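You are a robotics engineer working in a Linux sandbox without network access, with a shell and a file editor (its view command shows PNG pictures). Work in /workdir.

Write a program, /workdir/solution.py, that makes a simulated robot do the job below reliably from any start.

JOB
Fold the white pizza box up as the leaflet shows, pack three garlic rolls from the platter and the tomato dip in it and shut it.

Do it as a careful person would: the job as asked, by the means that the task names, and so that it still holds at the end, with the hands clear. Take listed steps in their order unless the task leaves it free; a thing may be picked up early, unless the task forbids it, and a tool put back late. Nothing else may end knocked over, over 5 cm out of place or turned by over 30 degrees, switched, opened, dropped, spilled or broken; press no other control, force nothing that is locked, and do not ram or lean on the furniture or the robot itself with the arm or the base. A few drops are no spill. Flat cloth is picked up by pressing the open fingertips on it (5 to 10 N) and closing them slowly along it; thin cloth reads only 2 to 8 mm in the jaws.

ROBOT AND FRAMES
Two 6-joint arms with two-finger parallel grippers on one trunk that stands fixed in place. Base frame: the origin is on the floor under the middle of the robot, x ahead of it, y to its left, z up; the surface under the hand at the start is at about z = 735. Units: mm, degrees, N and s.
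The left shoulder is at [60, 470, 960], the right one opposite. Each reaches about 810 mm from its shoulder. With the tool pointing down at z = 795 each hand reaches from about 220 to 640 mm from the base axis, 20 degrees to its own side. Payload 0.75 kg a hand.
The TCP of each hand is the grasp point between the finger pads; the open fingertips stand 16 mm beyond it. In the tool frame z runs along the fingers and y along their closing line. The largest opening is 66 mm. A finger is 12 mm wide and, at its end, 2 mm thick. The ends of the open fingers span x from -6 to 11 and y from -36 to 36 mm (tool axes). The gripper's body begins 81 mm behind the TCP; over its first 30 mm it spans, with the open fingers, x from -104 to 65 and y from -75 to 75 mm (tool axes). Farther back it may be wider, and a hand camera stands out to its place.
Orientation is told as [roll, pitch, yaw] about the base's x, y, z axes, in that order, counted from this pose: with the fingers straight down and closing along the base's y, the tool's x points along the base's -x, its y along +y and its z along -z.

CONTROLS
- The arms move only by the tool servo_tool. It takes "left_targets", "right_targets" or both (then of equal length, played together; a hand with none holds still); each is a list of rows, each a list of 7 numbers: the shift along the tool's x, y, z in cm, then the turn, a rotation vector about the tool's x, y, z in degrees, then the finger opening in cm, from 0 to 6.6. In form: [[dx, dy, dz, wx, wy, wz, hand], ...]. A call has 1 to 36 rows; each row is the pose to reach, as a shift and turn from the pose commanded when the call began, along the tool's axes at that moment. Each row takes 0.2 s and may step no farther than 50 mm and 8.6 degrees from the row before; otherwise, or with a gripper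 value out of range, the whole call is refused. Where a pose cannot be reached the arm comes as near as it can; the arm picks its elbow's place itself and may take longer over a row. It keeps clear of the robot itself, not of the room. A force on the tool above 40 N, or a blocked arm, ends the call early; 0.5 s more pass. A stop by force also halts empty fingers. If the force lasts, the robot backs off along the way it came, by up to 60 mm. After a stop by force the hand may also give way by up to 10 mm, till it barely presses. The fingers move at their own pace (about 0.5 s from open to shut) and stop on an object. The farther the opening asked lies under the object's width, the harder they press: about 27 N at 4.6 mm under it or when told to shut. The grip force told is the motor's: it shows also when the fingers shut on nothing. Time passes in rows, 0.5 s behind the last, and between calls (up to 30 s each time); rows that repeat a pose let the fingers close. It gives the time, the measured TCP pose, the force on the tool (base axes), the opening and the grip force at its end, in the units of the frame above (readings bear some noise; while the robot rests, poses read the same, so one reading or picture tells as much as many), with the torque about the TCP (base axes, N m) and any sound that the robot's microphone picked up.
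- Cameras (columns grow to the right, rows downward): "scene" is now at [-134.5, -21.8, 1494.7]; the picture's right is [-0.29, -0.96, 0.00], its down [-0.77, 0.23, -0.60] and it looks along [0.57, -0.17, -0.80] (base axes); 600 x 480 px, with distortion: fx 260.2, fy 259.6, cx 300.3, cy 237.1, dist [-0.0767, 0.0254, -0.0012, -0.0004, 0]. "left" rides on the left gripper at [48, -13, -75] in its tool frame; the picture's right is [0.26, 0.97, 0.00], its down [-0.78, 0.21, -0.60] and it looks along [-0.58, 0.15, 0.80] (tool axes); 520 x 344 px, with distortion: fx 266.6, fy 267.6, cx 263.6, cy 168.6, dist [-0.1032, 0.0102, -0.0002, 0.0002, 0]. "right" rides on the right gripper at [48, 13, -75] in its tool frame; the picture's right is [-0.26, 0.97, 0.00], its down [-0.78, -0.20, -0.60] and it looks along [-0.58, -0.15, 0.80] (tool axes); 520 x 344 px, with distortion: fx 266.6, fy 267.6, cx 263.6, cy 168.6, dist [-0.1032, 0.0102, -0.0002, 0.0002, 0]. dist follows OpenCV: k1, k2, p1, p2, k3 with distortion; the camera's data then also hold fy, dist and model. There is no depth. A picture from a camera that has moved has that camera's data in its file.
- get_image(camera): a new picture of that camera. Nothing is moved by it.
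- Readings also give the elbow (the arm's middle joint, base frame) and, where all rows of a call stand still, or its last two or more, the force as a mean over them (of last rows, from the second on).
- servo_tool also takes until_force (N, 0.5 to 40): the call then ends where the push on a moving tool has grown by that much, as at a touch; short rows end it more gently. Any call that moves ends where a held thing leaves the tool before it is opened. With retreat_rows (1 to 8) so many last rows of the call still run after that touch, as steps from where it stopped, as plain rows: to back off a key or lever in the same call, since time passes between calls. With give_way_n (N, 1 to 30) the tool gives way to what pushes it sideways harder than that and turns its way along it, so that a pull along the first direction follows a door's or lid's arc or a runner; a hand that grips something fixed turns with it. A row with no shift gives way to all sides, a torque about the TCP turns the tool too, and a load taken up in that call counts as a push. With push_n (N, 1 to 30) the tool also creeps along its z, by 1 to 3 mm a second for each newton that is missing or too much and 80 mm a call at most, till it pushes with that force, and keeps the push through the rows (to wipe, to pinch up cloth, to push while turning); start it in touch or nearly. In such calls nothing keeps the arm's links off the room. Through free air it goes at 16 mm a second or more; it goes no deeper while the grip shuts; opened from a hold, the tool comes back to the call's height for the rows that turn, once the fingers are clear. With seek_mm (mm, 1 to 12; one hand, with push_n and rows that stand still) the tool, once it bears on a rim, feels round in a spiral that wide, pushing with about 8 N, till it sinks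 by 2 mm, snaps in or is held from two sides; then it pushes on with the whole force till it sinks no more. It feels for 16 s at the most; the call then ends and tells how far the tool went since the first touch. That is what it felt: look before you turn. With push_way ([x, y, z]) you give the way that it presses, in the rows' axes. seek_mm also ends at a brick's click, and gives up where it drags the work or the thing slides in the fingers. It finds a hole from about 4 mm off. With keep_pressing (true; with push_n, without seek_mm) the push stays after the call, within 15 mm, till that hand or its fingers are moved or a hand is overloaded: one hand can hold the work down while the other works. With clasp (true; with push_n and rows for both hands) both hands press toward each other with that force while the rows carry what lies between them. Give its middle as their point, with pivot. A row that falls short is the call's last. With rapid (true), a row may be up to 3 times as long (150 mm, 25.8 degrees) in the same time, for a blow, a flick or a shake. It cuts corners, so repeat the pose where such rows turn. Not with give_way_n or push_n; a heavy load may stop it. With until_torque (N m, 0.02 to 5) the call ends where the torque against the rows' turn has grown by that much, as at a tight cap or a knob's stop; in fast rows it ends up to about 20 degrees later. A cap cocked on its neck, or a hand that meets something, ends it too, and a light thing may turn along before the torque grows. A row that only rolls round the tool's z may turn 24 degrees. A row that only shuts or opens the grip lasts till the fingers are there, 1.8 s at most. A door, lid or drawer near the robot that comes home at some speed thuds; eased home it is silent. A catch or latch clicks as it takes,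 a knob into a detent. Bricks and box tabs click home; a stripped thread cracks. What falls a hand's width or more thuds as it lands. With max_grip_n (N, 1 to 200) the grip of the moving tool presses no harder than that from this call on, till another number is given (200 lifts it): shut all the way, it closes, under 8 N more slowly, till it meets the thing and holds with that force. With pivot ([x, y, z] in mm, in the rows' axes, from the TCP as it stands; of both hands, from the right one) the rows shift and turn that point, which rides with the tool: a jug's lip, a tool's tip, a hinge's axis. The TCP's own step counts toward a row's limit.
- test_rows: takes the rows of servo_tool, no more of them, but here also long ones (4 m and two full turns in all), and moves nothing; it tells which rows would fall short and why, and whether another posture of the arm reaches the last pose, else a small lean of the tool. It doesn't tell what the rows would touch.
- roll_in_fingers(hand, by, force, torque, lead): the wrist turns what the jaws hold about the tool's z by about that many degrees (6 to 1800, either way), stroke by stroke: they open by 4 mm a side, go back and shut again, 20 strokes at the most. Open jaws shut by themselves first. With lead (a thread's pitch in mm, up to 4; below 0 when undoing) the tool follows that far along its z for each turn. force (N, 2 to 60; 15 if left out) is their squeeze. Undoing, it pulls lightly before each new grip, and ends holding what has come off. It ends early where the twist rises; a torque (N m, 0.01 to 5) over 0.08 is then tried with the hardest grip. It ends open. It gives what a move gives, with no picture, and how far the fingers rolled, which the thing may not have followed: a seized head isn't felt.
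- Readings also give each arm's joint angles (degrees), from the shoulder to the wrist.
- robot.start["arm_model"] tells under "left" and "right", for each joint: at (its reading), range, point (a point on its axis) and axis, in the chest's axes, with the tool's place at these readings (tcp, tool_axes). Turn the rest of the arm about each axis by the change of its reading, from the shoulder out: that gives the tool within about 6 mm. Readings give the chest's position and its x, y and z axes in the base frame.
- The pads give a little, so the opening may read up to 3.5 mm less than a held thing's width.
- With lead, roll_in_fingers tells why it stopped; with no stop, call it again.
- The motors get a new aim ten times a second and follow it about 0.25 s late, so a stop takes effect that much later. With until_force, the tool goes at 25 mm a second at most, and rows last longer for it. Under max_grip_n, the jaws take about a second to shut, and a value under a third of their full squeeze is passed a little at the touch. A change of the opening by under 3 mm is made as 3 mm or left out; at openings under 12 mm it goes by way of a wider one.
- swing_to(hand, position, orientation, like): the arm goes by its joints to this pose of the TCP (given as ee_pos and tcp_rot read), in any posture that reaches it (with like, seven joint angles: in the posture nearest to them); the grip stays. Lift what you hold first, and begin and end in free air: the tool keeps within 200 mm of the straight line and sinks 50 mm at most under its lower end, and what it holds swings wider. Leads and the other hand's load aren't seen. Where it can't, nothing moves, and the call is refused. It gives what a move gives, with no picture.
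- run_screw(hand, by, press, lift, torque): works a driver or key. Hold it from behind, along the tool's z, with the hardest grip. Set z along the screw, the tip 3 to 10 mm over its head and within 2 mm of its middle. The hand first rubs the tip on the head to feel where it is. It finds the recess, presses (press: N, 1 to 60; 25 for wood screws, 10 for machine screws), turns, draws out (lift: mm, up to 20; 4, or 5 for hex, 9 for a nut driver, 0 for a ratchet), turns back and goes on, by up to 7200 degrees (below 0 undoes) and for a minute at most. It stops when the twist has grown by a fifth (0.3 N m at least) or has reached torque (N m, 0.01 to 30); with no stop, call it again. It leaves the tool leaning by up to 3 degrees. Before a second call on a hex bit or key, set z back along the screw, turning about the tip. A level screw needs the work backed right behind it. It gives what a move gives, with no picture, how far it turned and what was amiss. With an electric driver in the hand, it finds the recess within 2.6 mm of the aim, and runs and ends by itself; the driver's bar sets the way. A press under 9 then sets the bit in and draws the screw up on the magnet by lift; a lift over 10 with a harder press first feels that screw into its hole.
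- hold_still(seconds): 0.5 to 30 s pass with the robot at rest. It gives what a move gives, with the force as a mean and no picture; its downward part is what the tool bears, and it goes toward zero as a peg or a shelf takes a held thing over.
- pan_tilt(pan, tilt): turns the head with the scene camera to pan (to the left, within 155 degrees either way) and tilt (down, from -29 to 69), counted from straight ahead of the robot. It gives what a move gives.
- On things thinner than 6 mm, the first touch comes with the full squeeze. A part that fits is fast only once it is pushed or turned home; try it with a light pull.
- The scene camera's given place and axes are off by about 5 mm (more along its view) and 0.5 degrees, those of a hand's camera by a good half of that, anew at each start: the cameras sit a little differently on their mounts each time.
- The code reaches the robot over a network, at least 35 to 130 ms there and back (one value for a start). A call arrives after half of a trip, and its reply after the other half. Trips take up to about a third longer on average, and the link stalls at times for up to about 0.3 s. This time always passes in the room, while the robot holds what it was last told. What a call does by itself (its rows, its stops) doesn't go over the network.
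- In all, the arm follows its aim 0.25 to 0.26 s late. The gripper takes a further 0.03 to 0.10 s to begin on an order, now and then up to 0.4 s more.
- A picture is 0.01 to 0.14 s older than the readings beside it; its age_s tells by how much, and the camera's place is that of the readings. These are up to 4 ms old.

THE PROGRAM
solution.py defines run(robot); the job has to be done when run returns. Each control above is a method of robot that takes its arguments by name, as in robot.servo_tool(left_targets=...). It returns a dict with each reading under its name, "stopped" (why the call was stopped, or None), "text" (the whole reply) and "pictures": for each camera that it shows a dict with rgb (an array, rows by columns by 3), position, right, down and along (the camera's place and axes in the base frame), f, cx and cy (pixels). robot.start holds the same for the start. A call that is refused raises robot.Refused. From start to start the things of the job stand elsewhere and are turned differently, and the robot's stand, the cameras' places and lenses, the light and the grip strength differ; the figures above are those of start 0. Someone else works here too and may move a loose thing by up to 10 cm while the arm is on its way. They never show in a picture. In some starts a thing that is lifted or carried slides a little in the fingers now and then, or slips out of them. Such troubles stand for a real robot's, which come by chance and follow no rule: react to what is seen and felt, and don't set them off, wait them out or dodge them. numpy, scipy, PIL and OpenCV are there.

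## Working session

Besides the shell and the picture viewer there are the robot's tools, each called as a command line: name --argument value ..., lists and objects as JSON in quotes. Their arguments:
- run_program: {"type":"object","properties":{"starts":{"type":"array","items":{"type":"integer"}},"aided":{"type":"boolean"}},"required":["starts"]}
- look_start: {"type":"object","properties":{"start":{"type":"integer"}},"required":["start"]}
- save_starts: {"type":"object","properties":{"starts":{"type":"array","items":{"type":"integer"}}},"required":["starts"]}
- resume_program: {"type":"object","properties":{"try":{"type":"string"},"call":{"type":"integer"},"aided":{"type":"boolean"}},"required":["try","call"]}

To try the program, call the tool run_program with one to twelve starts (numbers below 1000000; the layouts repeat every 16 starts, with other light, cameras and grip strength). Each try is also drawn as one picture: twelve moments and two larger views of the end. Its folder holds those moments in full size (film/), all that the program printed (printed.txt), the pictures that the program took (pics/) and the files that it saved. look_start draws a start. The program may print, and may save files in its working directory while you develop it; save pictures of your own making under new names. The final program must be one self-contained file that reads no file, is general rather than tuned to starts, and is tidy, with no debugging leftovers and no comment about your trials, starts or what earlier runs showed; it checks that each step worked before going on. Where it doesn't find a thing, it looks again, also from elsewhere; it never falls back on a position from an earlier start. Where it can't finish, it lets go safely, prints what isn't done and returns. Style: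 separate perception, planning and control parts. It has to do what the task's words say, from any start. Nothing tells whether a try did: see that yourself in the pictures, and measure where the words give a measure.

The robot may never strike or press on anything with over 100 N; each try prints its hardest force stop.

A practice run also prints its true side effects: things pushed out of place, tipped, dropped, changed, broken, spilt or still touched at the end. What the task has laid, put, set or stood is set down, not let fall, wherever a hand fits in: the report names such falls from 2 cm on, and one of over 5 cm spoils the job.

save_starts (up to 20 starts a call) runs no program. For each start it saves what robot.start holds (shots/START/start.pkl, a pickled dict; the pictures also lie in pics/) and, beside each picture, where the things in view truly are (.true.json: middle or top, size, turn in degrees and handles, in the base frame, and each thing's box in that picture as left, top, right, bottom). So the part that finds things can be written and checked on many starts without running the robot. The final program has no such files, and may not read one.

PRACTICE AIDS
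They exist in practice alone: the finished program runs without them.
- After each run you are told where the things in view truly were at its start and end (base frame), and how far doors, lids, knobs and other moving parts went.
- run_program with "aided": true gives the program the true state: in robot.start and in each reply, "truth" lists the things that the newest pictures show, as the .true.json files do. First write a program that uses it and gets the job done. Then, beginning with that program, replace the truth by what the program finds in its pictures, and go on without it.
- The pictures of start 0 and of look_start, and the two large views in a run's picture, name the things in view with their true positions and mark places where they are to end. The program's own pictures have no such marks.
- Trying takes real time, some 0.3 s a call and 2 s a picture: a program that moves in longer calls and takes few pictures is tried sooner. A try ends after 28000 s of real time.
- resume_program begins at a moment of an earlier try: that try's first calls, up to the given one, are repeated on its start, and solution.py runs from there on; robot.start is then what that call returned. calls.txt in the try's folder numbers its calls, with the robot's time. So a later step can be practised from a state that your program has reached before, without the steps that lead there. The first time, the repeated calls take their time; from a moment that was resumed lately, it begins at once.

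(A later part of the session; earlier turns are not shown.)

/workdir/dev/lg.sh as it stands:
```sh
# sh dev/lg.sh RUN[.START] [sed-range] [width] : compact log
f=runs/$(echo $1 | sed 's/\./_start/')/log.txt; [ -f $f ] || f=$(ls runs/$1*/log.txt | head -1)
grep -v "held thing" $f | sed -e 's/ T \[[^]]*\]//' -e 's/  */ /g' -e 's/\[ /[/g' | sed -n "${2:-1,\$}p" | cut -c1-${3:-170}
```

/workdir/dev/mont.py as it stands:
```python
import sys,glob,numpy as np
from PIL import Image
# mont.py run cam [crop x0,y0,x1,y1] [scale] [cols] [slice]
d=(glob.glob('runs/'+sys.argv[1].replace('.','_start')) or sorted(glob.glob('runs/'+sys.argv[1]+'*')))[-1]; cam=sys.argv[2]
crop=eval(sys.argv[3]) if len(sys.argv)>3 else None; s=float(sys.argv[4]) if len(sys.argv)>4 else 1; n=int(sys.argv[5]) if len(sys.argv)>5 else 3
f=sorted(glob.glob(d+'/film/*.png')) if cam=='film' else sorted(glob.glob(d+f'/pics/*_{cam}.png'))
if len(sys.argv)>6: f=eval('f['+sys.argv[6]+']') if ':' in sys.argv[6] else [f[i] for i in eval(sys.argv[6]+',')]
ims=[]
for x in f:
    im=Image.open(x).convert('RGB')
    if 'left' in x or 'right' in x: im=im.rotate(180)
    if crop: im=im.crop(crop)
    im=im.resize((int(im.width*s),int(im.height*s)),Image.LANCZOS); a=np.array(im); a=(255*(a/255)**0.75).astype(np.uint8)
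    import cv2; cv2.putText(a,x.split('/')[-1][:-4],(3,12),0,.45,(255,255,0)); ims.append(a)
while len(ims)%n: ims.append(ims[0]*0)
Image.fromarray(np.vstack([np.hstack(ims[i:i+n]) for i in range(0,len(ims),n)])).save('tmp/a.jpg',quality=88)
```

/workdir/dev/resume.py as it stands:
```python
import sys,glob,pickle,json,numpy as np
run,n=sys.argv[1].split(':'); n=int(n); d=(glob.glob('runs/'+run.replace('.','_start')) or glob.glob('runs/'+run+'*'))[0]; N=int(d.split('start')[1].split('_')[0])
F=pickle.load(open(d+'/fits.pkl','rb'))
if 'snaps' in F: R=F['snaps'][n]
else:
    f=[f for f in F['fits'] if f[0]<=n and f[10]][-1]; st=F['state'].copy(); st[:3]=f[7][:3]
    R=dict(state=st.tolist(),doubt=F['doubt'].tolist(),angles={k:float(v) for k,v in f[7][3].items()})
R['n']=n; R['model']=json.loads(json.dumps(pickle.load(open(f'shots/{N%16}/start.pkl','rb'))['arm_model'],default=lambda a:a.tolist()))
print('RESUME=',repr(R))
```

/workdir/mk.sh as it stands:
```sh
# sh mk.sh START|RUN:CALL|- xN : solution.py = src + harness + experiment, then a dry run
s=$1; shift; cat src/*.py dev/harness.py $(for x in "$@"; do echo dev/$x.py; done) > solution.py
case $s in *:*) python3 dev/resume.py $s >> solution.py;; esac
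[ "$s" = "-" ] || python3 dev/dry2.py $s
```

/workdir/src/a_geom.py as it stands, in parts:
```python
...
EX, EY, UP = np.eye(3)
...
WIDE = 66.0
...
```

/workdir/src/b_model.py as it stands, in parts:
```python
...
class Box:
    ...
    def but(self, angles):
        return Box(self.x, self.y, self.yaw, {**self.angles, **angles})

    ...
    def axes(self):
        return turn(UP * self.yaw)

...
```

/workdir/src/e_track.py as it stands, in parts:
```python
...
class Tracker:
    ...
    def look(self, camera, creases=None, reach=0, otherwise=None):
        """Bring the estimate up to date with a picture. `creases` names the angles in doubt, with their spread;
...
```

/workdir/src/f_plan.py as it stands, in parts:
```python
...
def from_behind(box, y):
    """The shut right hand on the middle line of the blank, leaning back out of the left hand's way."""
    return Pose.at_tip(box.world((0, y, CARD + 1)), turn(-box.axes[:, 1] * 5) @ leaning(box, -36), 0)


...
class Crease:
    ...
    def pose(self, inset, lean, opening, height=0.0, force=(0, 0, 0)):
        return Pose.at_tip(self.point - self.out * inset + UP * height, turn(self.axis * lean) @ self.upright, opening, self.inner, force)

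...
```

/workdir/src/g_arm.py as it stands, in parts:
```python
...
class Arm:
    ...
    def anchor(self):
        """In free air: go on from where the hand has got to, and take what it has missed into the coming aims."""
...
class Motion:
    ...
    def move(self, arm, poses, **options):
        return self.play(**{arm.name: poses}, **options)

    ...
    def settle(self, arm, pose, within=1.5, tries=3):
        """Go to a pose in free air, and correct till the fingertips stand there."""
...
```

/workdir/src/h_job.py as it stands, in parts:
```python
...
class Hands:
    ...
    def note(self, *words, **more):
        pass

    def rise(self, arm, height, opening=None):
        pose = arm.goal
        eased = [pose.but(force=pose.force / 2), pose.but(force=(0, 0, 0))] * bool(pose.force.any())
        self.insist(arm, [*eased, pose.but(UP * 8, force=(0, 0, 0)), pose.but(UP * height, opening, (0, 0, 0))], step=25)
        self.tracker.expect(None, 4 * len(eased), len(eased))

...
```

View /workdir/tmp/a.jpg

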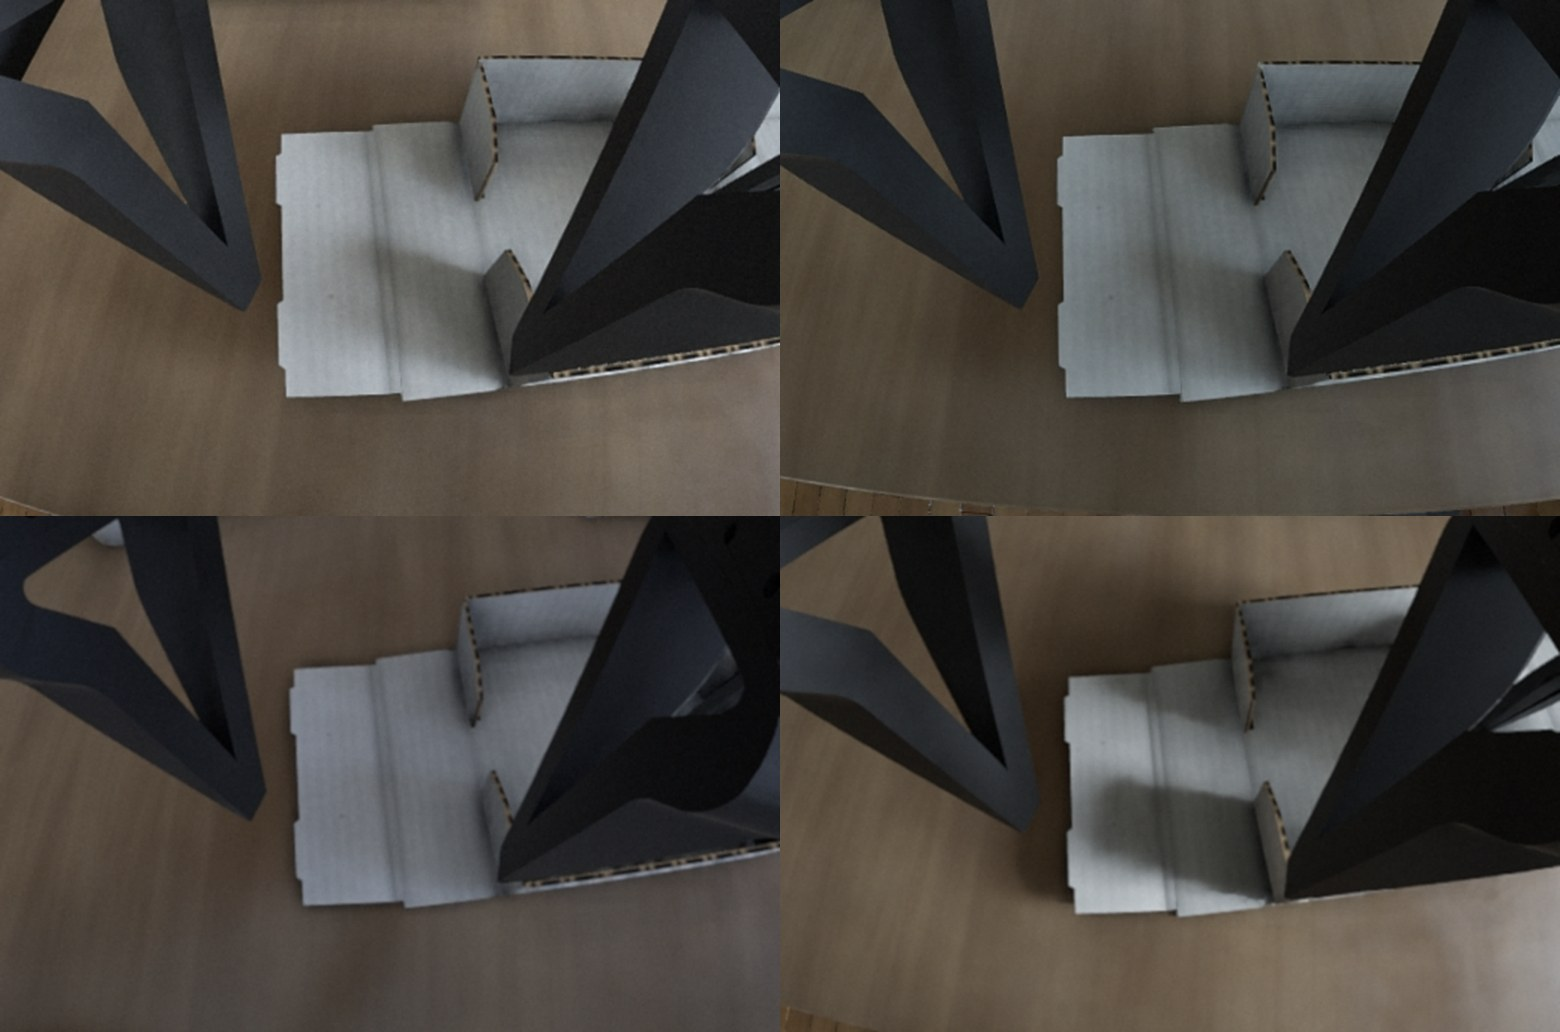

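```bash
cd /workdir && ls runs/047_start49/film runs/047_start57/film; python3 - <<'E'
import pickle,numpy as np
from PIL import Image
import glob
f=sorted(glob.glob('runs/047_start57/film/*.png'))
print(Image.open(f[0]).size)
E
python3 dev/mont.py 047.57 film None 1 2 "7,8"; sed -n '/^def robot_mask/,/^def /p' src/c_vision.py; grep -n "mask" src/*.py | head
```

```text
runs/047_start49/film:
00_0s.png
01_26s.png
02_62s.png
03_85s.png
04_126s.png
05_158s.png
06_226s.png
07_283s.png
08_400s.png
09_502s.png
10_657s.png
11_709s.png

runs/047_start57/film:
00_0s.png
01_36s.png
02_59s.png
03_98s.png
04_138s.png
05_174s.png
06_250s.png
07_313s.png
08_437s.png
09_598s.png
10_664s.png
11_741s.png
(640, 400)
src/c_vision.py:54:        mask = np.zeros(self.rgb.shape[:2], np.uint8)
src/c_vision.py:59:                cv2.fillConvexPoly(mask, cv2.convexHull(pixels.astype(np.int32)), 1)
src/c_vision.py:60:        return cv2.dilate(mask, np.ones((2 * margin + 1,) * 2, np.uint8))
src/c_wares.py:36:    def mean(values, mask):
src/c_wares.py:37:        return cv2.filter2D(values, -1, (mask / mask.sum()).astype(np.float32))
```

View /workdir/tmp/a.jpg

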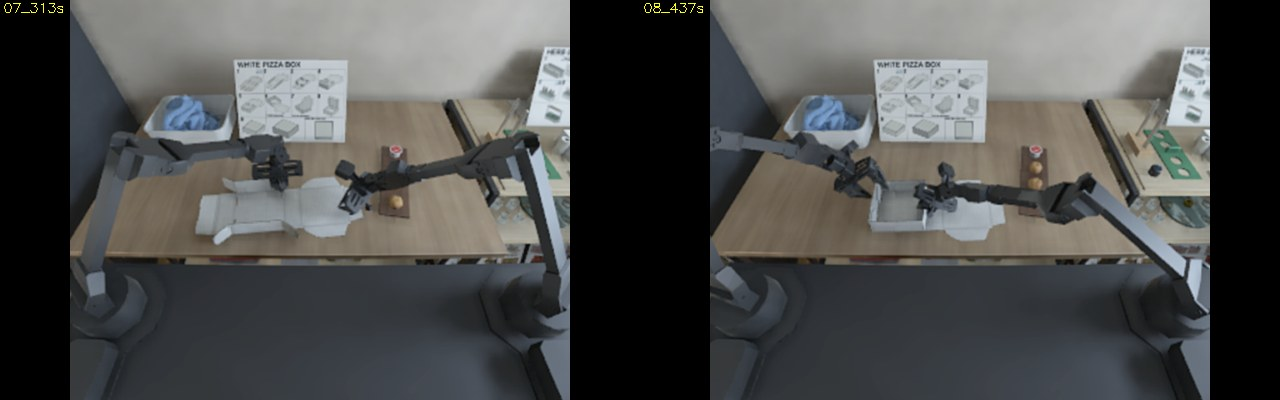

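```bash
cd /workdir && sed -n 1,62p src/c_vision.py; sed -n 59,85p src/a_geom.py; cat src/e_track.py | sed -n 1,128p
```

```text
# ----------------------------------------------------------------------------------------------
# Perception: pictures, and the box model fitted to them
# ----------------------------------------------------------------------------------------------

class View:
    """A picture with its camera. `error` is how far the camera truly lies from where it is read:
    a shift, and a turn about `pivot`."""

    def __init__(self, picture, pivot=None, error=None):
        self.rgb = np.asarray(picture["rgb"], np.float32)
        self.place = np.array(picture["position"], float)
        self.axes = np.array([picture["right"], picture["down"], picture["along"]], float).T
        self.focal = vec(picture["f"], picture.get("fy", picture["f"]))
        self.centre = vec(picture["cx"], picture["cy"])
        self.dist = np.array(picture.get("dist", [0] * 5), float)
        self.pivot = self.place if pivot is None else pivot
        self.error = np.zeros(6) if error is None else np.array(error, float)

    def camera(self, error=None):
        error = self.error if error is None else error
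        rotation = turn(error[3:])
        return self.pivot + error[:3] + rotation @ (self.place - self.pivot), rotation @ self.axes

    def project(self, points, error=None):
        place, axes = self.camera(error)
        q = (points - place) @ axes
        depth = np.maximum(q[..., 2], 1.0)
        x, y = q[..., 0] / depth, q[..., 1] / depth
        k1, k2, p1, p2, k3 = self.dist
        r2 = np.minimum(x * x + y * y, 2.5)
        gain = 1 + r2 * (k1 + r2 * (k2 + r2 * k3))
        bent = np.stack([x * gain + 2 * p1 * x * y + p2 * (r2 + 2 * x * x),
                         y * gain + p1 * (r2 + 2 * y * y) + 2 * p2 * x * y], -1)
        return np.where(q[..., 2:] > 1.0, bent * self.focal + self.centre, -1000.0)

    def rays(self, pixels):
        matrix = np.array([[self.focal[0], 0, self.centre[0]], [0, self.focal[1], self.centre[1]], [0, 0, 1]])
        flat = cv2.undistortPoints(np.asarray(pixels, float).reshape(-1, 1, 2), matrix, self.dist).reshape(-1, 2)
        return np.c_[flat, np.ones(len(flat))] @ self.camera()[1].T

    def at_height(self, pixels, height):
        place, rays = self.camera()[0], self.rays(pixels)
        return place + rays * ((height - place[2]) / np.minimum(rays[:, 2], -1e-3))[:, None]

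    def holds(self, pixels, margin=2):
        size = vec(self.rgb.shape[1], self.rgb.shape[0]) - 1
        return ((pixels >= margin) & (pixels <= size - margin)).all(-1)

    def covered(self, lumps, margin):
        """The part of the picture that convex lumps, given by their corners, cover."""
        place, axes = self.camera()
        mask = np.zeros(self.rgb.shape[:2], np.uint8)
        for lump in lumps:
            points = (lump[:, None] + np.linspace(0, 0.5, 5)[:, None, None, None] * (lump - lump[:, None])).reshape(-1, 3)
            pixels = self.project(points[(points - place) @ axes[:, 2] > 15])
            if len(pixels):
                cv2.fillConvexPoly(mask, cv2.convexHull(pixels.astype(np.int32)), 1)
        return cv2.dilate(mask, np.ones((2 * margin + 1,) * 2, np.uint8))

    def classify(self, samples, fingers, arms):
class Pose:
    """A pose of the tool, with the finger opening and the force that it is to exert there."""

    def __init__(self, place, axes, opening, force=(0, 0, 0)):
        self.place, self.axes = np.array(place, float), np.array(axes, float)
        self.opening, self.force = float(opening), np.array(force, float)

    @staticmethod
    def at_tip(tip, axes, opening, finger=0, force=(0, 0, 0)):
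        """The pose that has a fingertip (-1 or +1 along the tool's y; 0 for their middle) at `tip`."""
        return Pose(tip - axes @ (TIP + EY * finger * opening / 2), axes, opening, force)

    def tip(self, finger=0):
        return self.place + self.axes @ (TIP + EY * finger * self.opening / 2)

    def but(self, shift=(0, 0, 0), opening=None, force=None):
        return Pose(self.place + shift, self.axes, self.opening if opening is None else opening,
                    self.force if force is None else force)

    def towards(self, other, share):
        return Pose(self.place + share * (other.place - self.place),
                    self.axes @ turn(share * turn_of(self.axes.T @ other.axes)),
                    self.opening + share * (other.opening - self.opening), self.force + share * (other.force - self.force))

    def steps_to(self, other, step, swing):
        distance, angle = np.linalg.norm(other.place - self.place), np.linalg.norm(turn_of(self.axes.T @ other.axes))
        return max(1, int(np.ceil(max(distance / step, angle / swing) - 1e-6)))


# ----------------------------------------------------------------------------------------------
# Perception: one running estimate of the box, of the cameras' mounts and of the arms' errors
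# ----------------------------------------------------------------------------------------------

class Tracker:
    """A Kalman filter over the box's place, the scene camera's mount, and for each arm its joint
    offsets, the shift of its base and its camera's mount."""
    PART = {"scene": slice(3, 9), "left": slice(9, 24), "right": slice(24, 39)}
    HAND_SPREAD = vec(0.8, 0.8, 0.8, 2.5, 2, 2.5, 4, 4, 3, 3, 2, 3.3, 0.3, 0.3, 0.3)
    SCENE_SPREAD = vec(4, 4, 7, 0.5, 0.5, 0.5)
    NOISE = np.diag(vec(0.01, 0.01, 0.01, 0.8, 0.8, 0.8, 0.2, 0.2, 0.2) ** 2)

    def __init__(self, robot, arms):
        self.robot, self.arms = robot, arms
        self.state = np.zeros(39)
        self.doubt = np.diag(np.r_[300, 300, 90, self.SCENE_SPREAD, self.HAND_SPREAD, self.HAND_SPREAD] ** 2)
        self.angles = {name: 0.0 for name in PANELS}

    @property
    def box(self):
        return Box(*self.state[:3], self.angles)

    def expect(self, box=None, shift=0.0, yaw=0.0):
        """The box has been handled: it should now be as given, give or take."""
        if box is not None:
            self.state[:3], self.angles = (box.x, box.y, box.yaw), dict(box.angles)
        self.doubt[:3, :3] += np.diag(vec(shift, shift, yaw) ** 2)

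    def update(self, slopes, noise, change, remaining=None):
        """Take in a measurement of `slopes @ state`, or, with `remaining`, a finished fit of it."""
        expected = slopes @ self.doubt @ slopes.T + noise
        gain = self.doubt @ slopes.T @ np.linalg.inv(expected)
        self.state = self.state + gain @ change
        self.doubt = self.doubt - gain @ (expected if remaining is None else expected - remaining) @ gain.T
        for name, arm in self.arms.items():
            part = self.state[self.PART[name]]
            arm.calibrate(part[:6], part[6:9])

    def see_fingers(self, name, picture):
        """Find a hand camera's mount from a picture of its open fingers."""
        hand = self.arms[name].reading
        view = View(picture)
        shift, contrast = camera_shift(view, hand)
        if contrast > 0.4:
            lever = TIP - hand.axes.T @ (view.place - hand.place)
            slopes = np.zeros((3, 39))
            slopes[:, self.PART[name]][:, 9:] = np.c_[np.eye(3), -np.radians(cross_matrix(lever))]
            self.update(slopes, np.diag(vec(0.5, 0.4, 0.8) ** 2), shift - slopes @ self.state)
        return contrast > 0.4

    def view(self, camera, picture=None):
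        """A picture with its camera where it truly is; `slopes` tells how that depends on the state."""
        picture = picture or self.robot.get_image(camera=camera)["pictures"][camera]
        view, part = View(picture), self.state[self.PART[camera]]
        if camera == "scene":
            slopes = block_diag(view.axes, view.axes)
            view.error = slopes @ part
        else:
            arm = self.arms[camera]
            read, true = arm.reading, arm.pose
            rotation = true.axes @ turn(part[12:]) @ read.axes.T
            lever = view.place - read.place
            place = true.place + true.axes @ (read.axes.T @ lever + part[9:12])
            view.pivot = read.place
            view.error = np.r_[place - read.place - rotation @ lever, turn_of(rotation)]
            jacobian = arm.chain.jacobian(arm.joints + arm.offsets)[2]
            slopes = np.block([[np.radians(jacobian[:3]), np.eye(3), true.axes, np.radians(cross_matrix(lever)) @ true.axes],
                               [jacobian[3:], np.zeros((3, 6)), true.axes]])
        view.slopes = np.zeros((9, 39))
        view.slopes[:3, :3], view.slopes[3:, self.PART[camera]] = np.eye(3), slopes
        return view

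    def classified(self, camera, samples=None, picture=None):
        """A view with card, table and robot told apart. `samples` are points about the box."""
        view, fingers, arms = self.view(camera, picture), [], []
        for name, arm in self.arms.items():
            if name == camera:
                fingers = finger_lumps(arm.pose, arm.reading.opening > arm.goal.opening + 20)
            else:
                arms += arm_lumps(arm.pose, arm.chain.forward(arm.joints)[2][1:5])
        view.classify(Sight(self.box, view).points if samples is None else samples, fingers, arms)
        return view

    def fit(self, view, box, creases, start):
        """Fit the box as expected to a view: first roughly, then with the doubtful creases searched one by one."""
        expected = view.error.copy()
        known = box, expected, view.slopes @ self.doubt @ view.slopes.T + self.NOISE, {**slack_creases(box), **creases}
        start = Fit(view, *known, start, (12, 8, 5)).box
        for name, spread in creases.items():
            if spread > 4:
                start = search_angle(start.but({name: box.angles[name]}), view, name, spread)
        fit = Fit(view, *known, start, (8, 5, 3, 3))
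        view.error = expected
        return fit

    def take(self, view, fit):
        """Take a fit in if it is good."""
        if not fit.good:
            return False
        self.update(view.slopes, self.NOISE, fit.change, fit.covariance[:9, :9])
        self.angles = dict(fit.box.angles)
        return True

    def look(self, camera, creases=None, reach=0, otherwise=None):
        """Bring the estimate up to date with a picture. `creases` names the angles in doubt, with their spread;
        `otherwise` gives the angles of another way that things may have gone."""
        view, fits = self.classified(camera), []
        for box in (self.box, self.box.but(otherwise)) if otherwise else (self.box,):
            fits.append(self.fit(view, box, creases or {}, box))
            if reach and fits[-1].share < 0.8:
                start = search_pose(box, view, reach, max(reach / 8, 4), np.arange(-(reach // 9), reach // 9 + 1) * 3)
                fits.append(self.fit(view, box, creases or {}, start))
        return self.take(view, max(fits, key=lambda fit: fit.count * fit.share ** 2))

    def find(self, reach=112, picture=None):
        """Search the table for the box with the scene camera, about where it was last known."""
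        box = self.box
        view = self.classified("scene", table_grid((box.x, box.y), reach + 60), picture)
        coarse = search_pose(box, view, reach, 14, range(-48, 49, 6))
        start = search_pose(coarse, view, 16, 4, range(-6, 7, 2))
        known = self.state.copy(), self.doubt.copy()
        self.expect(start, 60, 20)
        if self.take(view, self.fit(view, self.box, {}, start)):
            return True
        self.state, self.doubt = known
        return False
```

```bash
cd /workdir && grep -n "def finger_lumps" -B2 -A32 src/c_vision.py; grep -n "^TIP\|^TOOL_DOWN" src/*.py; sed -n 62,100p src/c_vision.py
```

```text
314-
315-
316:def finger_lumps(hand, holding):
317-    """Convex lumps round a hand's fingers, and round what they hold."""
318-    shape = [(x, y, z) for z, xs, ys in ((15.6, (-1.5, 8.5), (0, 2.5)), (-55, (-13, 26), (0, 30)), (-81, (-20, 26), (0, 34))) for x in xs for y in ys]
319-    lumps = [(np.array(shape) + EY * hand.opening / 2) * (1, f, 1) for f in (-1, 1)] + [np.r_[CUBE * (16, 16, 13), np.eye(3) * (25, 25, 17), np.eye(3) * (-25, -25, -17)] + (3, 0, 4)] * holding
320-    return [lump @ hand.axes.T + hand.place for lump in lumps]
321-
322-
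323-def arm_lumps(hand, joints):
324-    """Rough lumps round a hand and the arm through these points."""
325-    body = CUBE * (95, 85, 70) + (-15, 0, -130)
326-    return [*finger_lumps(hand, False), body @ hand.axes.T + hand.place,
327-            *(np.r_[CUBE * 55 + a, CUBE * 55 + b] for a, b in zip(joints, joints[1:]))]
328-
329-
330-def camera_shift(view, hand):
331-    """How far a hand camera sits from its given place (tool axes), from its own fingers; and how clear they are."""
332-    points, directions = finger_outline(hand.opening)
333-    points, directions = points @ hand.axes.T + hand.place, directions @ hand.axes.T
334-    pixels = view.project(points)
335-    normals = (view.project(points + 0.1 * directions) - pixels)[:, ::-1] * (1, -1)
336-    normals /= np.linalg.norm(normals, axis=1)[:, None]
337-    image = np.log(cv2.GaussianBlur(view.rgb.mean(2), (0, 0), 0.8) + 25)
338-    best = np.zeros(3)
339-    for reach, step in ((9.1, 0.7), (1.0, 0.2)):
340-        line = np.arange(-reach, reach + 0.01, step)
341-        shifts = best + np.stack(np.meshgrid(line, line, line), -1).reshape(-1, 3)
342-        moved = view.project(points - (shifts @ hand.axes.T)[:, None])
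343-        contrast = np.tanh(2 * np.abs(sample(image, moved + normals) - sample(image, moved - normals))).mean(1)
344-        index = (contrast - 0.0004 * (shifts ** 2).sum(1)).argmax()
345-        best = shifts[index]
346-    return best, contrast[index]
347-
348-
src/a_geom.py:15:TOOL_DOWN = np.diag([-1.0, 1.0, -1.0])
src/a_geom.py:17:TIP = np.array([3.5, 0, 15.7])
    def classify(self, samples, fingers, arms):
        """Tell grey or white card from the warm table, given points of which a good share lies on card. `fingers`
        are lumps that hide the view; within `arms`, only what is dark does."""
        smooth = cv2.GaussianBlur(self.rgb, (0, 0), 0.8)
        hidden = self.covered(fingers, 3)
        pixels = self.project(samples)
        colours = sample(smooth, pixels[self.holds(pixels) & (sample(hidden, pixels) == 0)])
        if len(colours) < 30:
            colours = smooth[::4, ::4].reshape(-1, 3)
        whiteness = colours[:, 2] - 0.5 * colours[:, 0]
        card = np.median(colours[whiteness >= 0.85 * np.percentile(whiteness, 97)], axis=0)
        self.balanced = self.rgb / card
        smooth = smooth / card
        level = smooth.mean(2)
        warmth = (smooth[..., 0] - smooth[..., 2]) / (level + 0.05)
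        dark = cv2.morphologyEx(((level < 0.58) & (warmth < 0.2)).astype(np.uint8), cv2.MORPH_OPEN, np.ones((5, 5), np.uint8))
        self.robot = hidden | cv2.dilate(dark, np.ones((5, 5), np.uint8)) & self.covered(arms, 6)
        grey = np.clip((0.23 - warmth) / 0.05, -1, 1) * (1 - self.robot)
        self.card = np.where(grey > 0, grey, 3 * grey).astype(np.float32)
        self.table = np.where(grey > 0, -grey * np.clip((level - 0.4) * 10, 0, 3), -grey).astype(np.float32)


def sample(image, pixels, mode=cv2.INTER_LINEAR):
    """Values of an image at an array of pixels; zero outside."""
    shape = pixels.shape[:-1]
    flat = pixels.reshape(-1, 2).astype(np.float32)
    padded = np.vstack([flat, np.zeros((-len(flat) % 1024 or 1024, 2), np.float32)]).reshape(-1, 1024, 2)
    values = cv2.remap(image, padded, None, mode)
    return values.reshape(-1, *image.shape[2:])[:len(flat)].reshape(*shape, *image.shape[2:])


class Marks:
    """Points on the flat blank: along its edges, along its dark lines, and on its faces."""
    EDGE, CREASE, SLOT, FACE = range(4)

    def __init__(self):
        self.names = list(PANELS)
        rows = []
        for index, panel in enumerate(PANELS.values()):
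```

```bash
cd /workdir && cat dev/x14.py; cat > dev/x15.py <<'E'
@guarded
def run(D):
    D.only=['back','near back ear','far back ear','near side','far side']
    R=D.right
    D.move(R,[from_behind(D.box,-47).but(UP*75,WIDE)],hold=1); D.note('pre',arm=R)
    D.tracker.look('right'); D.note('look',arm=R); D.note('post',arm=R)
    for axial in (0,1):
      for dx in (0,4,8,12,-4,-8,-12):
        b=D.box; pose=from_behind(b,-47).but(b.axes[:,0]*dx)
        way=-pose.axes[:,2]/-pose.axes[2,2] if axial else UP
        D.move(R,[pose.but(way*70),pose.but(way*45)],max_grip_n=200)
        D.settle(R,pose.but(way*40),1.5,2)
        R.anchor()
        D.move(R,[pose],step=10,hold=1); D.note('ax%d dx%d touch'%(axial,dx),arm=R)
        D.move(R,[pose.but(force=-UP*13)],hold=1); D.note('   half',arm=R)
        D.move(R,[R.pose.but(opening=0,force=-UP*26)]); D.note('   full',arm=R)
        D.rise(R,75); D.move(R,[from_behind(D.box,-47).but(UP*75,WIDE)],hold=1); D.tracker.look('right',reach=18); D.note('   look',arm=R)
E
sh mk.sh 047.49:217 x15 2>&1 | grep -v table
```

```text
@guarded
def run(D):
    D.only=['front','top','inner']; arm=D.left; box=D.box
    for g in (10,6,4,3,2):
        D.move(arm,[arm.goal.but(opening=0)],hold=5,max_grip_n=g); D.note('ease %d'%g)
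    for f in (4,8,12):
        D.move(arm,[arm.goal.but(opening=0,force=-UP*f)],hold=2,max_grip_n=4); D.note('down %d'%f)
    D.move(arm,[astride_front(box,10,30)],hold=2,max_grip_n=200); D.note('open')
    D.rise(arm,110,WIDE)
    D.press_down(D.left,on_front_wall(D.box),28); D.rise(D.left,70,WIDE); D.note('end')
    print('\n'.join(l[:130] for l in LOG))
dry ok 109 calls
```

resume_program --try "047_start49" --call 217 --aided true

```text
start 49: the program ran to its end; ended at 566 s after 122 calls; force stops 2, the hardest at 43 N; side effects: none; picture: runs/048_start49/film.png
truly, at the start (base frame, mm): white pizza box middle [381.0, 103.0, 736.0], turned -139.0 degrees; garlic roll middle [331.0, -466.0, 760.0], turned -107.0 degrees; white pizza box inside top [382.0, 101.0, 738.0], turned -139.0 degrees; garlic roll middle [354.0, -389.0, 760.0], turned -67.0 degrees; garlic roll middle [377.0, -312.0, 760.0], turned -27.0 degrees; tomato dip middle [400.0, -236.0, 760.0], turned -17.0 degrees; white pizza box right side middle [299.0, 32.0, 736.0], turned to -0.0 degrees (shut 90.0, open 0.0); white pizza box right back ear middle [369.0, -49.0, 736.0], turned to 0.0 degrees (shut 90.0, open 0.0); white pizza box right front ear middle [229.0, 114.0, 736.0], turned to -0.0 degrees (shut 90.0, open 0.0); platter middle [366.0, -351.0, 741.0], turned -17.0 degrees; white pizza box back wall middle [451.0, 20.0, 736.0], turned to -0.0 degrees (shut 90.0, open 0.0); white pizza box front wall middle [311.0, 185.0, 736.0], turned to -0.0 degrees (shut 90.0, open 0.0); white pizza box right lid wing middle [447.0, -124.0, 736.0], turned to 0.0 degrees (shut 90.0, open 0.0); white pizza box wall top middle [291.0, 208.0, 736.0], turned to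 -0.0 degrees (shut 90.0, open 0.0); white pizza box inner wall middle [272.0, 230.0, 736.0], turned to -0.0 degrees (shut 90.0, open 0.0); white pizza box lid middle [518.0, -58.0, 736.0], turned to 0.0 degrees (shut 90.0, open 0.0)
truly, at the end (base frame, mm): white pizza box middle [380.0, 177.0, 737.0], turned -172.0 degrees; garlic roll middle [331.0, -466.0, 760.0], turned -107.0 degrees; white pizza box inside top [380.0, 176.0, 738.0], turned -172.0 degrees; garlic roll middle [354.0, -389.0, 760.0], turned -67.0 degrees; garlic roll middle [377.0, -312.0, 760.0], turned -27.0 degrees; tomato dip middle [400.0, -236.0, 760.0], turned -17.0 degrees; white pizza box left back ear middle [443.0, 108.0, 763.0], turned to 90.2 degrees (shut 90.0, open 0.0); white pizza box right back ear middle [340.0, 91.0, 763.0], turned to 87.9 degrees (shut 90.0, open 0.0); white pizza box back wall middle [396.0, 70.0, 737.0], turned to -0.0 degrees (shut 90.0, open 0.0); white pizza box left side middle [461.0, 189.0, 763.0], turned to 89.2 degrees (shut 90.0, open 0.0); white pizza box right side middle [300.0, 165.0, 763.0], turned to 90.5 degrees (shut 90.0, open 0.0); white pizza box right front ear middle [317.0, 248.0, 763.0], turned to 87.2 degrees (shut 90.0, open 0.0); white pizza box wall top middle [360.0, 314.0, 737.0], turned to 0.3 degrees (shut 90.0, open 0.0); white pizza box inner wall middle [355.0, 343.0, 739.0], turned to 6.2 degrees (shut 90.0, open 0.0); white pizza box left front ear middle [420.0, 263.0, 763.0], turned to 88.0 degrees (shut 90.0, open 0.0); white pizza box front wall middle [364.0, 284.0, 737.0], turned to 0.0 degrees (shut 90.0, open 0.0)
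truly, parts that move: white pizza box right side turns from 90 (shut) to 0 (open) degrees: -0 at the start, -0 to 160.7 on the way, 90.5 at the end; white pizza box right back ear turns from 90 (shut) to 0 (open) degrees: 0 at the start, -68.2 to 162.5 on the way, 87.9 at the end; white pizza box right front ear turns from 90 (shut) to 0 (open) degrees: -0 at the start, -76.9 to 159.5 on the way, 87.2 at the end; white pizza box back wall turns from 90 (shut) to 0 (open) degrees: -0 at the start, -0.9 to 4.2 on the way, -0 at the end; white pizza box front wall turns from 90 (shut) to 0 (open) degrees: -0 at the start, -0.1 to 0.4 on the way, 0 at the end; white pizza box right lid wing turns from 90 (shut) to 0 (open) degrees: 0 at the start, 0 to 0.5 on the way, 0.4 at the end; white pizza box wall top turns from 90 (shut) to 0 (open) degrees: -0 at the start, -0 to 14.3 on the way, 0.3 at the end; white pizza box inner wall turns from 90 (shut) to 0 (open) degrees: -0 at the start, -0.2 to 24.6 on the way, 6.2 at the end
339 566s    look fit 69 0.95 d(-5,3,1) | (380,177,8) Sf=89 Ebf=90 Sn=90 Ebn=88
```

```bash
cd /workdir && sh dev/lg.sh 048.49 | cut -c1-150; python3 dev/mont.py 048.49 right None 1 2 "0:2"
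```

```text
218 428s pre tip [1 -40 91] F [-5 -4 1] g 66/0 | (414,191,11) Sf=87 Ebf=87 Sn=92 Ebn=88
219 428s look fit 66 0.82 d(-5,2,1) | (414,191,11) Sf=87 Ebf=87 Sn=92 Ebn=88
219 428s post tip [2 -41 91] F [-5 -4 1] g 66/0 | (414,191,11) Sf=87 Ebf=87 Sn=92 Ebn=88
222 433s ax0 dx0 touch tip [2 -47 8] F [5 4 1] g 0/26 | (411,191,11) Sf=87 Ebf=87 Sn=92 Ebn=88
223 434s half tip [2 -47 8] F [8 4 13] g 0/26 | (410,191,11) Sf=87 Ebf=87 Sn=92 Ebn=88
224 435s full tip [2 -50 7] F [13 10 23] g 0/26 | (410,190,11 z6 t4) B=4 Sf=87 Ebf=87 Sn=92 Ebn=88
227 438s look fit 68 0.88 d(-6,3,1) | (407,188,11) Sf=87 Ebf=87 Sn=90 Ebn=87
231 443s ax0 dx4 touch tip [1 -45 7] F [1 2 0] g 0/25 | (406,188,11) Sf=87 Ebf=87 Sn=90 Ebn=87
232 444s half tip [2 -46 5] F [2 0 16] g 0/26 | (405,188,11) Sf=87 Ebf=87 Sn=91 Ebn=86
233 446s full tip [2 -46 5] F [12 12 22] g 0/25 | (405,187,11) Sf=87 Ebf=87 Sn=91 Ebn=87
236 449s look fit 67 0.83 d(-5,3,0) | (404,187,11) Sf=87 Ebf=87 Sn=90 Ebn=87
240 454s ax0 dx8 touch tip [4 -47 5] F [5 5 0] g 0/26 | (404,187,11) Sf=87 Ebf=87 Sn=91 Ebn=86
241 455s half tip [3 -47 5] F [6 6 8] g 0/26 | (402,184,11) Sf=87 Ebf=87 Sn=91 Ebn=86
242 456s full tip [3 -48 5] F [9 9 19] g 0/26 | (398,179,11) Sf=87 Ebf=87 Sn=91 Ebn=86
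245 459s look fit 65 0.82 d(-5,4,0) | (398,179,11) Sf=87 Ebf=87 Sn=91 Ebn=86
249 464s ax0 dx12 touch tip [6 -44 5] F [1 1 2] g 0/25 | (401,179,11) Sf=90 Ebf=87 Sn=91 Ebn=86
250 465s half tip [6 -44 5] F [4 3 14] g 0/26 | (401,179,11) Sf=90 Ebf=87 Sn=91 Ebn=86
251 466s full tip [6 -44 4] F [14 12 23] g 0/26 | (400,178,11) Sf=90 Ebf=87 Sn=91 Ebn=86
254 470s look fit 70 0.86 d(-7,3,0) | (399,177,11) Sf=90 Ebf=87 Sn=91 Ebn=86
257 474s ax0 dx-4 touch tip [-4 -48 4] F [3 1 6] g 0/25 | (395,180,10) Sf=90 Ebf=87 Sn=92 Ebn=86
258 475s half tip [-6 -48 4] F [7 5 14] g 0/25 | (395,179,10) Sf=90 Ebf=87 Sn=91 Ebn=86
259 476s full tip [-5 -48 4] F [13 12 23] g 0/26 | (394,177,10) Sf=90 Ebf=87 Sn=91 Ebn=86
262 479s look fit 72 0.92 d(-6,2,-0) | (392,176,10) Sf=90 Ebf=87 Sn=91 Ebn=86
266 483s ax0 dx-8 touch tip [-6 -43 4] F [2 0 2] g 0/26 | (387,175,9) Sf=90 Ebf=87 Sn=92 Ebn=86
267 484s half tip [-6 -43 4] F [3 2 17] g 0/26 | (387,175,9) Sf=90 Ebf=87 Sn=92 Ebn=86
 SHORT 268 ['run:1968', 'run:1940', '<module>:74'] right an: row 1 (row 1: joint 2 at its end (1 is at the shoulder); short by 12.0 mm and 1.0
268 485s full tip [-6 -43 4] F [8 8 26] g 0/26 | (387,175,9) Sf=90 Ebf=87 Sn=92 Ebn=86
271 488s look fit 66 0.82 d(-2,6,2) | (386,172,8) Sf=90 Ebf=87 Sn=92 Ebn=86
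275 494s ax0 dx-12 touch tip [-7 -41 7] F [-3 -5 2] g 0/26 | (382,172,8) Sf=90 Ebf=87 Sn=92 Ebn=86
276 495s half tip [-6 -41 4] F [-3 -6 17] g 0/26 | (381,172,8) Sf=90 Ebf=87 Sn=92 Ebn=86
277 496s full tip [-6 -42 4] F [1 -1 25] g 0/26 | (381,172,8) Sf=90 Ebf=87 Sn=92 Ebn=86
280 498s look fit 78 0.97 d(-4,3,0) | (381,172,8) Sf=90 Ebf=87 Sn=92 Ebn=86
284 504s ax1 dx0 touch tip [-1 -43 6] F [-4 -6 2] g 0/26 | (381,172,8) Sf=90 Ebf=87 Sn=92 Ebn=86
285 505s half tip [-2 -44 4] F [5 3 12] g 0/26 | (381,172,8) Sf=90 Ebf=87 Sn=92 Ebn=86
286 506s full tip [-2 -44 4] F [1 3 21] g 0/25 | (381,172,8) Sf=90 Ebf=87 Sn=92 Ebn=86
289 508s look fit 73 0.94 d(-5,3,0) | (382,172,8) Sf=89 Ebf=87 Sn=92 Ebn=86
293 514s ax1 dx4 touch tip [-2 -45 5] F [-5 -6 3] g 0/25 | (383,173,8) Sf=89 Ebf=87 Sn=92 Ebn=86
294 515s half tip [-2 -45 4] F [0 -2 17] g 0/26 | (383,173,8) Sf=90 Ebf=87 Sn=92 Ebn=86
 SHORT 295 ['run:1968', 'run:1940', '<module>:74'] right an: row 1 (row 1: joint 2 at its end (1 is at the shoulder); short by 8.0 mm and 1.0 
295 516s full tip [-2 -45 4] F [2 2 21] g 0/25 | (383,173,8) Sf=90 Ebf=87 Sn=92 Ebn=86
298 518s look fit 77 0.97 d(-5,3,0) | (382,172,8) Sf=90 Ebf=87 Sn=92 Ebn=86
301 523s ax1 dx8 touch tip [0 -44 5] F [-5 -5 2] g 0/26 | (385,173,9) Sf=89 Ebf=89 Sn=92 Ebn=86
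302 524s half tip [1 -44 4] F [-3 -3 16] g 0/26 | (385,173,9) Sf=89 Ebf=89 Sn=92 Ebn=86
303 525s full tip [0 -44 4] F [4 3 27] g 0/26 | (386,173,9) Sf=89 Ebf=89 Sn=92 Ebn=86
306 528s look fit 80 0.99 d(-5,3,0) | (385,173,9) Sf=89 Ebf=89 Sn=92 Ebn=86
310 533s ax1 dx12 touch tip [3 -44 5] F [0 1 2] g 0/26 | (389,175,10) Sf=89 Ebf=90 Sn=92 Ebn=86
311 534s half tip [3 -44 4] F [5 2 15] g 0/25 | (389,175,10) Sf=89 Ebf=90 Sn=92 Ebn=86
312 535s full tip [3 -44 4] F [10 6 27] g 0/25 | (389,175,10) Sf=89 Ebf=90 Sn=92 Ebn=86
315 538s look fit 74 0.89 d(-5,3,-0) | (389,174,10) Sf=89 Ebf=90 Sn=92 Ebn=86
318 542s ax1 dx-4 touch tip [-5 -45 5] F [-6 -5 3] g 0/26 | (389,175,10) Sf=89 Ebf=90 Sn=92 Ebn=86
319 544s half tip [-5 -45 4] F [1 -2 14] g 0/26 | (389,175,10) Sf=89 Ebf=90 Sn=92 Ebn=86
320 544s full tip [-5 -44 4] F [6 3 27] g 0/25 | (389,175,10) Sf=89 Ebf=90 Sn=92 Ebn=86
323 547s look fit 73 0.92 d(-5,3,-0) | (389,175,10) Sf=89 Ebf=90 Sn=92 Ebn=86
326 552s ax1 dx-8 touch tip [-6 -46 4] F [-5 -5 2] g 0/25 | (387,177,9) Sf=89 Ebf=90 Sn=92 Ebn=87
327 553s half tip [-6 -46 4] F [-1 -4 16] g 0/26 | (387,177,9) Sf=89 Ebf=90 Sn=92 Ebn=87
328 554s full tip [-6 -46 4] F [4 4 29] g 0/26 | (387,177,9) Sf=89 Ebf=90 Sn=92 Ebn=87
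331 556s look fit 74 0.96 d(-5,3,1) | (387,177,9) Sf=89 Ebf=90 Sn=91 Ebn=87
334 561s ax1 dx-12 touch tip [-8 -46 4] F [-5 -5 2] g 0/26 | (381,178,8) Sf=89 Ebf=90 Sn=92 Ebn=88
335 562s half tip [-8 -46 4] F [6 6 12] g 0/26 | (381,178,8) Sf=89 Ebf=90 Sn=92 Ebn=89
336 563s full tip [-8 -46 4] F [9 10 21] g 0/26 | (381,178,8) Sf=89 Ebf=90 Sn=92 Ebn=89
339 566s look fit 69 0.95 d(-5,3,1) | (380,177,8) Sf=89 Ebf=90 Sn=90 Ebn=88
```

```bash
cd /workdir && sed -n '/^class Fit/,/^def finger_lumps/p' src/c_vision.py; for r in 045 047; do for d in runs/${r}_start*; do s=${d##*start}; echo -n "$r.$s "; sh dev/lg.sh $r.$s | sed -n '/^## 4/,/^## 5/p' | grep ' fit ' | sed 's/^[0-9]* [0-9]*s //; s/|.*F=/ F=/; s/|.*//; s/S[fn].*//; s/inspect//; s/ fit//' | tr '\n' ';' | cut -c1-230; echo; done; done
```

```text
class Fit:
    """The box and the camera's error, fitted to the edges in a view from `start` on. `box` and `error` are the values
    expected, `doubt` is their covariance (x, y, yaw, then the camera's six); `creases` gives the spread of loose angles."""

    def __init__(self, view, box, error, doubt, creases, start, spans):
        self.names, self.base = list(creases), start
        prior = np.r_[box.x, box.y, box.yaw, error, [box.angles[name] for name in creases]]
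        state = np.r_[start.x, start.y, start.yaw, view.error, [start.angles[name] for name in creases]]
        stiffness = np.linalg.inv(block_diag(doubt, np.diag(np.square(list(creases.values())))))
        normal, self.count, self.share = stiffness, 0, 0.0
        for span in spans:
            view.error = state[3:9]
            chosen, lift, pixels, normals, offsets, responses, weights = edge_profiles(self.boxed(state), view, span)
            if len(chosen) < 10:
                break
            peak = (responses * (1 - 0.3 * (offsets / span) ** 2)).argmax(1).clip(1, len(offsets) - 2)
            a, b, c = (responses[np.arange(len(peak)), peak + k] for k in (-1, 0, 1))
            found = (b > 0.4) & (b >= a) & (b >= c)
            gaps = offsets[peak] + 0.25 * (a - c) / np.minimum(a - 2 * b + c, -1e-6) * found

            def offset_at(values):
                moved = view.project(MARKS.placed(self.boxed(values), chosen, lift)[0], values[3:9])
                return ((moved - pixels) * normals).sum(1)

            slopes = np.array([offset_at(state + 0.05 * e) / 0.05 for e in np.eye(len(state))]).T
            change = np.zeros(len(state))
            for scale in np.geomspace(span, max(span / 6, 0.5), 5):
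                misses = gaps - slopes @ change
                w = found * weights * np.minimum(b, 1) / (1 + (misses / scale) ** 2) ** 2 / (2 + span)
                normal = slopes.T @ (slopes * w[:, None]) + stiffness
                change = np.linalg.solve(normal, slopes.T @ (w * gaps) + stiffness @ (prior - state))
            state = state + change
            distances = np.linalg.norm(MARKS.placed(self.boxed(state), chosen, lift)[0] - view.place, axis=1)
            good = found & (np.abs(gaps - slopes @ change) < np.maximum(2.2 * view.focal[0] / distances, 1.2)) & (weights == 1)
            self.count, self.share = int(good.sum()), good.sum() / max((weights == 1).sum(), 1)
        view.error = state[3:9]
        state[9:] = [np.clip(angle, *resting_range(name)) for name, angle in zip(self.names, state[9:])]
        self.box, self.error, self.change = self.boxed(state), state[3:9], (state - prior)[:9]
        self.covariance = np.linalg.inv(normal)
        self.good = self.count >= 25 and self.share >= 0.5

    def boxed(self, state):
        return Box(*state[:3], {**self.base.angles, **dict(zip(self.names, state[9:]))})


def support(box, view, span=2):
    """How much of a view speaks for the box as given: edges found where they should be, less those missing."""
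    chosen, _, _, _, offsets, responses, weights = edge_profiles(box, view, span)
    if not len(chosen):
        return -np.inf
    best = (np.minimum(responses, 1) * (1 - 0.3 * (offsets / span) ** 2)).max(1)
    return (weights * (best - 0.3)).sum() + np.minimum(agreement(view, *Sight(box, view).regions()), 0).sum() / 6


def search_angle(box, view, name, spread):
    """The box with one crease at the angle that the view speaks for most."""
    expected, (least, most), best = box.angles[name], resting_range(name), (-np.inf, box)
    for angle in np.arange(max(expected - 3 * spread, least), min(expected + 3 * spread, most), 3.0):
        trial = box.but({name: angle})
        score = support(trial, view, 4) - ((angle - expected) / spread) ** 2
        best = max(best, (score, trial), key=lambda pair: pair[0])
    return best[1]


def finger_outline(opening):
    """Points round the ends of the open fingers (tool frame), with the outline's direction at each."""
    points, directions = [], []
    for f in (-1, 1):
        y = f * opening / 2
        for start, way in (((-1.3, y, 15), (-2, 0, -13)), ((-0.4, y, 15.6), (7.8, 0, 0)), ((8.5, y + f * 2.5, 14.6), (4.6, f * 7.2, -20))):
            points += [vec(*start) + t * vec(*way) for t in np.linspace(0, 1, 12)]
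            directions += [unit(way)] * 12
    return np.array(points), np.array(directions)


def finger_lumps(hand, holding):
045.34  125 0.89 d(1,-2,0) ;scoop 120 0.88 d(1,-3,0) ; 141 0.80 d(1,-2,-0)  F=50 T=44 I=21 ;

045.35  116 0.90 d(-2,3,0) ;scoop 111 0.86 d(-1,4,0) ; 101 0.85 d(-1,4,-0) !T=49 !I=17  F=50 T=40 I=23 ; 29 0.83 d(-1,3,1) !T=91 !I=89  F=90 T=78 I=102 ;

045.36  121 0.93 d(-5,3,0) ;scoop 119 0.92 d(-4,4,0) ; 131 0.87 d(-4,4,0)  F=50 T=48 I=18 ; 27 0.43 REJECTED d(-3,4,1) !F=52 !T=48 !I=55  F=90 T=80 I=99 ; 87 0.89 d(-3,3,0) !T=91 !I=89  F=90 T=80 I=99 ;

045.37  113 0.85 d(4,-4,-0) ;scoop 116 0.89 d(5,-3,-0) ; 128 0.82 d(5,-3,1)  F=50 T=46 I=18 ;

045.39  115 0.89 d(-5,-3,-0) ;scoop 117 0.92 d(-4,-2,-0) ; 112 0.85 d(-5,-2,1)  F=48 T=45 I=17 ; 111 0.82 d(-4,-3,0) !T=91 !I=89  F=90 T=80 I=100 ;

045.41  111 0.83 d(5,-2,-0) ;scoop 121 0.91 d(5,-0,0) ; 103 0.88 d(6,-1,0)  F=50 T=48 I=14 ;

045.42  121 0.95 d(-0,-1,-1) ;scoop 111 0.94 d(1,1,-1) ; 112 0.72 d(-1,0,0)  F=50 T=49 I=17 ; 105 0.95 d(-1,-0,-1) !T=91 !I=89  F=90 T=79 I=100 ;

045.43  122 0.84 d(-2,-1,0) ;scoop 126 0.89 d(-2,0,0) ; 130 0.73 d(-4,1,0) !T=40 !I=26  F=50 T=49 I=17 ; 91 0.65 d(-4,1,0) !T=94 !I=92  F=90 T=78 I=101 ;

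045.44  124 0.87 d(-2,3,-0) ;scoop 133 0.96 d(-2,3,1) ; 105 0.88 d(-2,3,0)  F=50 T=49 I=15 ;

045.45  123 0.91 d(-5,0,1) ;scoop 119 0.89 d(-5,1,0) ; 149 0.81 d(-4,1,-0) !I=23  F=50 T=48 I=16 ; 100 0.97 d(-5,2,1) !T=91 !I=89  F=90 T=70 I=109 ; 112 0.90 d(-6,2,1) !T=94 !I=92  F=90 T=70 I=108 ; 111 0.77 d(-9,26,1) !F=84 !T=91 !I=89 

045.46  123 0.88 d(1,-5,-1) ;scoop 121 0.90 d(1,-3,0) ; 137 0.85 d(2,-4,-0) !I=23  F=50 T=48 I=15 ; 110 0.94 d(1,-2,-0) !T=91 !I=89  F=90 T=80 I=99 ;

045.47  121 0.89 d(-4,-1,0) ;scoop 122 0.91 d(-4,0,0) ; 103 0.87 d(-4,-0,0)  F=50 T=48 I=16 ; 103 0.91 d(-4,2,-0) !T=91 !I=89  F=90 T=70 I=109 ; 101 0.82 d(-4,1,-0) !T=91 !I=89  F=90 T=70 I=108 ; 102 0.84 d(-5,2,-0) !T=91 !I=89  F=90 T=7

047.48  121 0.88 d(-0,-2,-0) ;scoop 123 0.90 d(1,-1,-0) ; 112 0.82 d(0,-1,-0)  F=50 T=48 I=15 ; 56 0.85 d(1,-1,0) !T=91 !I=89  F=90 T=70 I=108 ;

047.49  126 0.88 d(-5,3,1) ;scoop 40 0.28 REJECTED d(-5,4,1) !B=0 ; 20 0.14 REJECTED d(-10,15,6) !T=47  F=49 I=9 ; 100 0.61 d(-7,27,1)  F=49 I=9 ; 23 0.72 REJECTED d(-8,27,2) !F=52 !T=52 !I=58  F=33 T=-2 I=6 ; 57 0.70 d(-4,2,1) !F=85 !I=

047.51  112 0.90 d(-6,3,0) ;scoop 107 0.86 d(-5,4,-0) ; 115 0.84 d(-5,5,1) !T=41 !I=26  F=50 T=49 I=18 ;

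047.53  120 0.93 d(4,-2,0) ;scoop 116 0.92 d(4,-3,0) ; 145 0.76 d(3,-2,0)  F=50 T=46 I=17 ;

047.54  120 0.86 d(1,-2,-0) ;scoop 118 0.81 d(2,-2,-1) ; 133 0.88 d(1,-1,-1)  F=50 T=48 I=17 ; 26 0.76 d(-0,-2,-1) !T=91 !I=89  F=90 T=70 I=108 ;

047.55  115 0.85 d(-5,-1,-0) ;scoop 113 0.86 d(-5,-1,1) ; 125 0.69 d(-5,-1,0) !I=22  F=50 T=49 I=16 ;

047.56  107 0.82 d(3,-4,0) ;scoop 116 0.93 d(3,-4,-0) ; 143 0.78 d(4,-4,-0)  F=50 T=49 I=16 ; 96 0.94 d(3,-2,0) !T=91 !I=89  F=90 T=70 I=108 ;

047.57  120 0.88 d(2,-4,-0) ;scoop 36 0.26 REJECTED d(4,-3,-0) !B=0 ; 2 0.01 REJECTED d(-3,7,6) !T=47  F=49 I=9 ; 96 0.56 d(4,13,0)  F=49 I=9 ; 101 0.73 d(2,25,0) !F=84 !T=91 !I=89  F=52 T=33 I=80 ; 116 0.66 d(3,15,-0) !F=55 !T=52 !I=58 

047.58  112 0.90 d(1,-3,-1) ;scoop 117 0.94 d(-0,-3,-1) ; 132 0.82 d(1,-3,0)  F=50 T=47 I=16 ;

047.61  119 0.85 d(-5,-1,-0) ;scoop 123 0.88 d(-4,-0,1) ; 140 0.71 d(-3,-1,1)  F=50 T=44 I=16 ;

047.63  110 0.87 d(-4,0,-0) ;scoop 110 0.87 d(-4,1,0) ; 127 0.84 d(-3,0,1)  F=50 T=49 I=16 ; 96 0.94 d(-3,2,0) !T=91 !I=89  F=90 T=70 I=108 ;

047.79  122 0.87 d(-2,2,0) ;scoop 122 0.89 d(-1,2,0) ; 134 0.86 d(-2,1,-0)  F=50 T=42 I=17 ;
```

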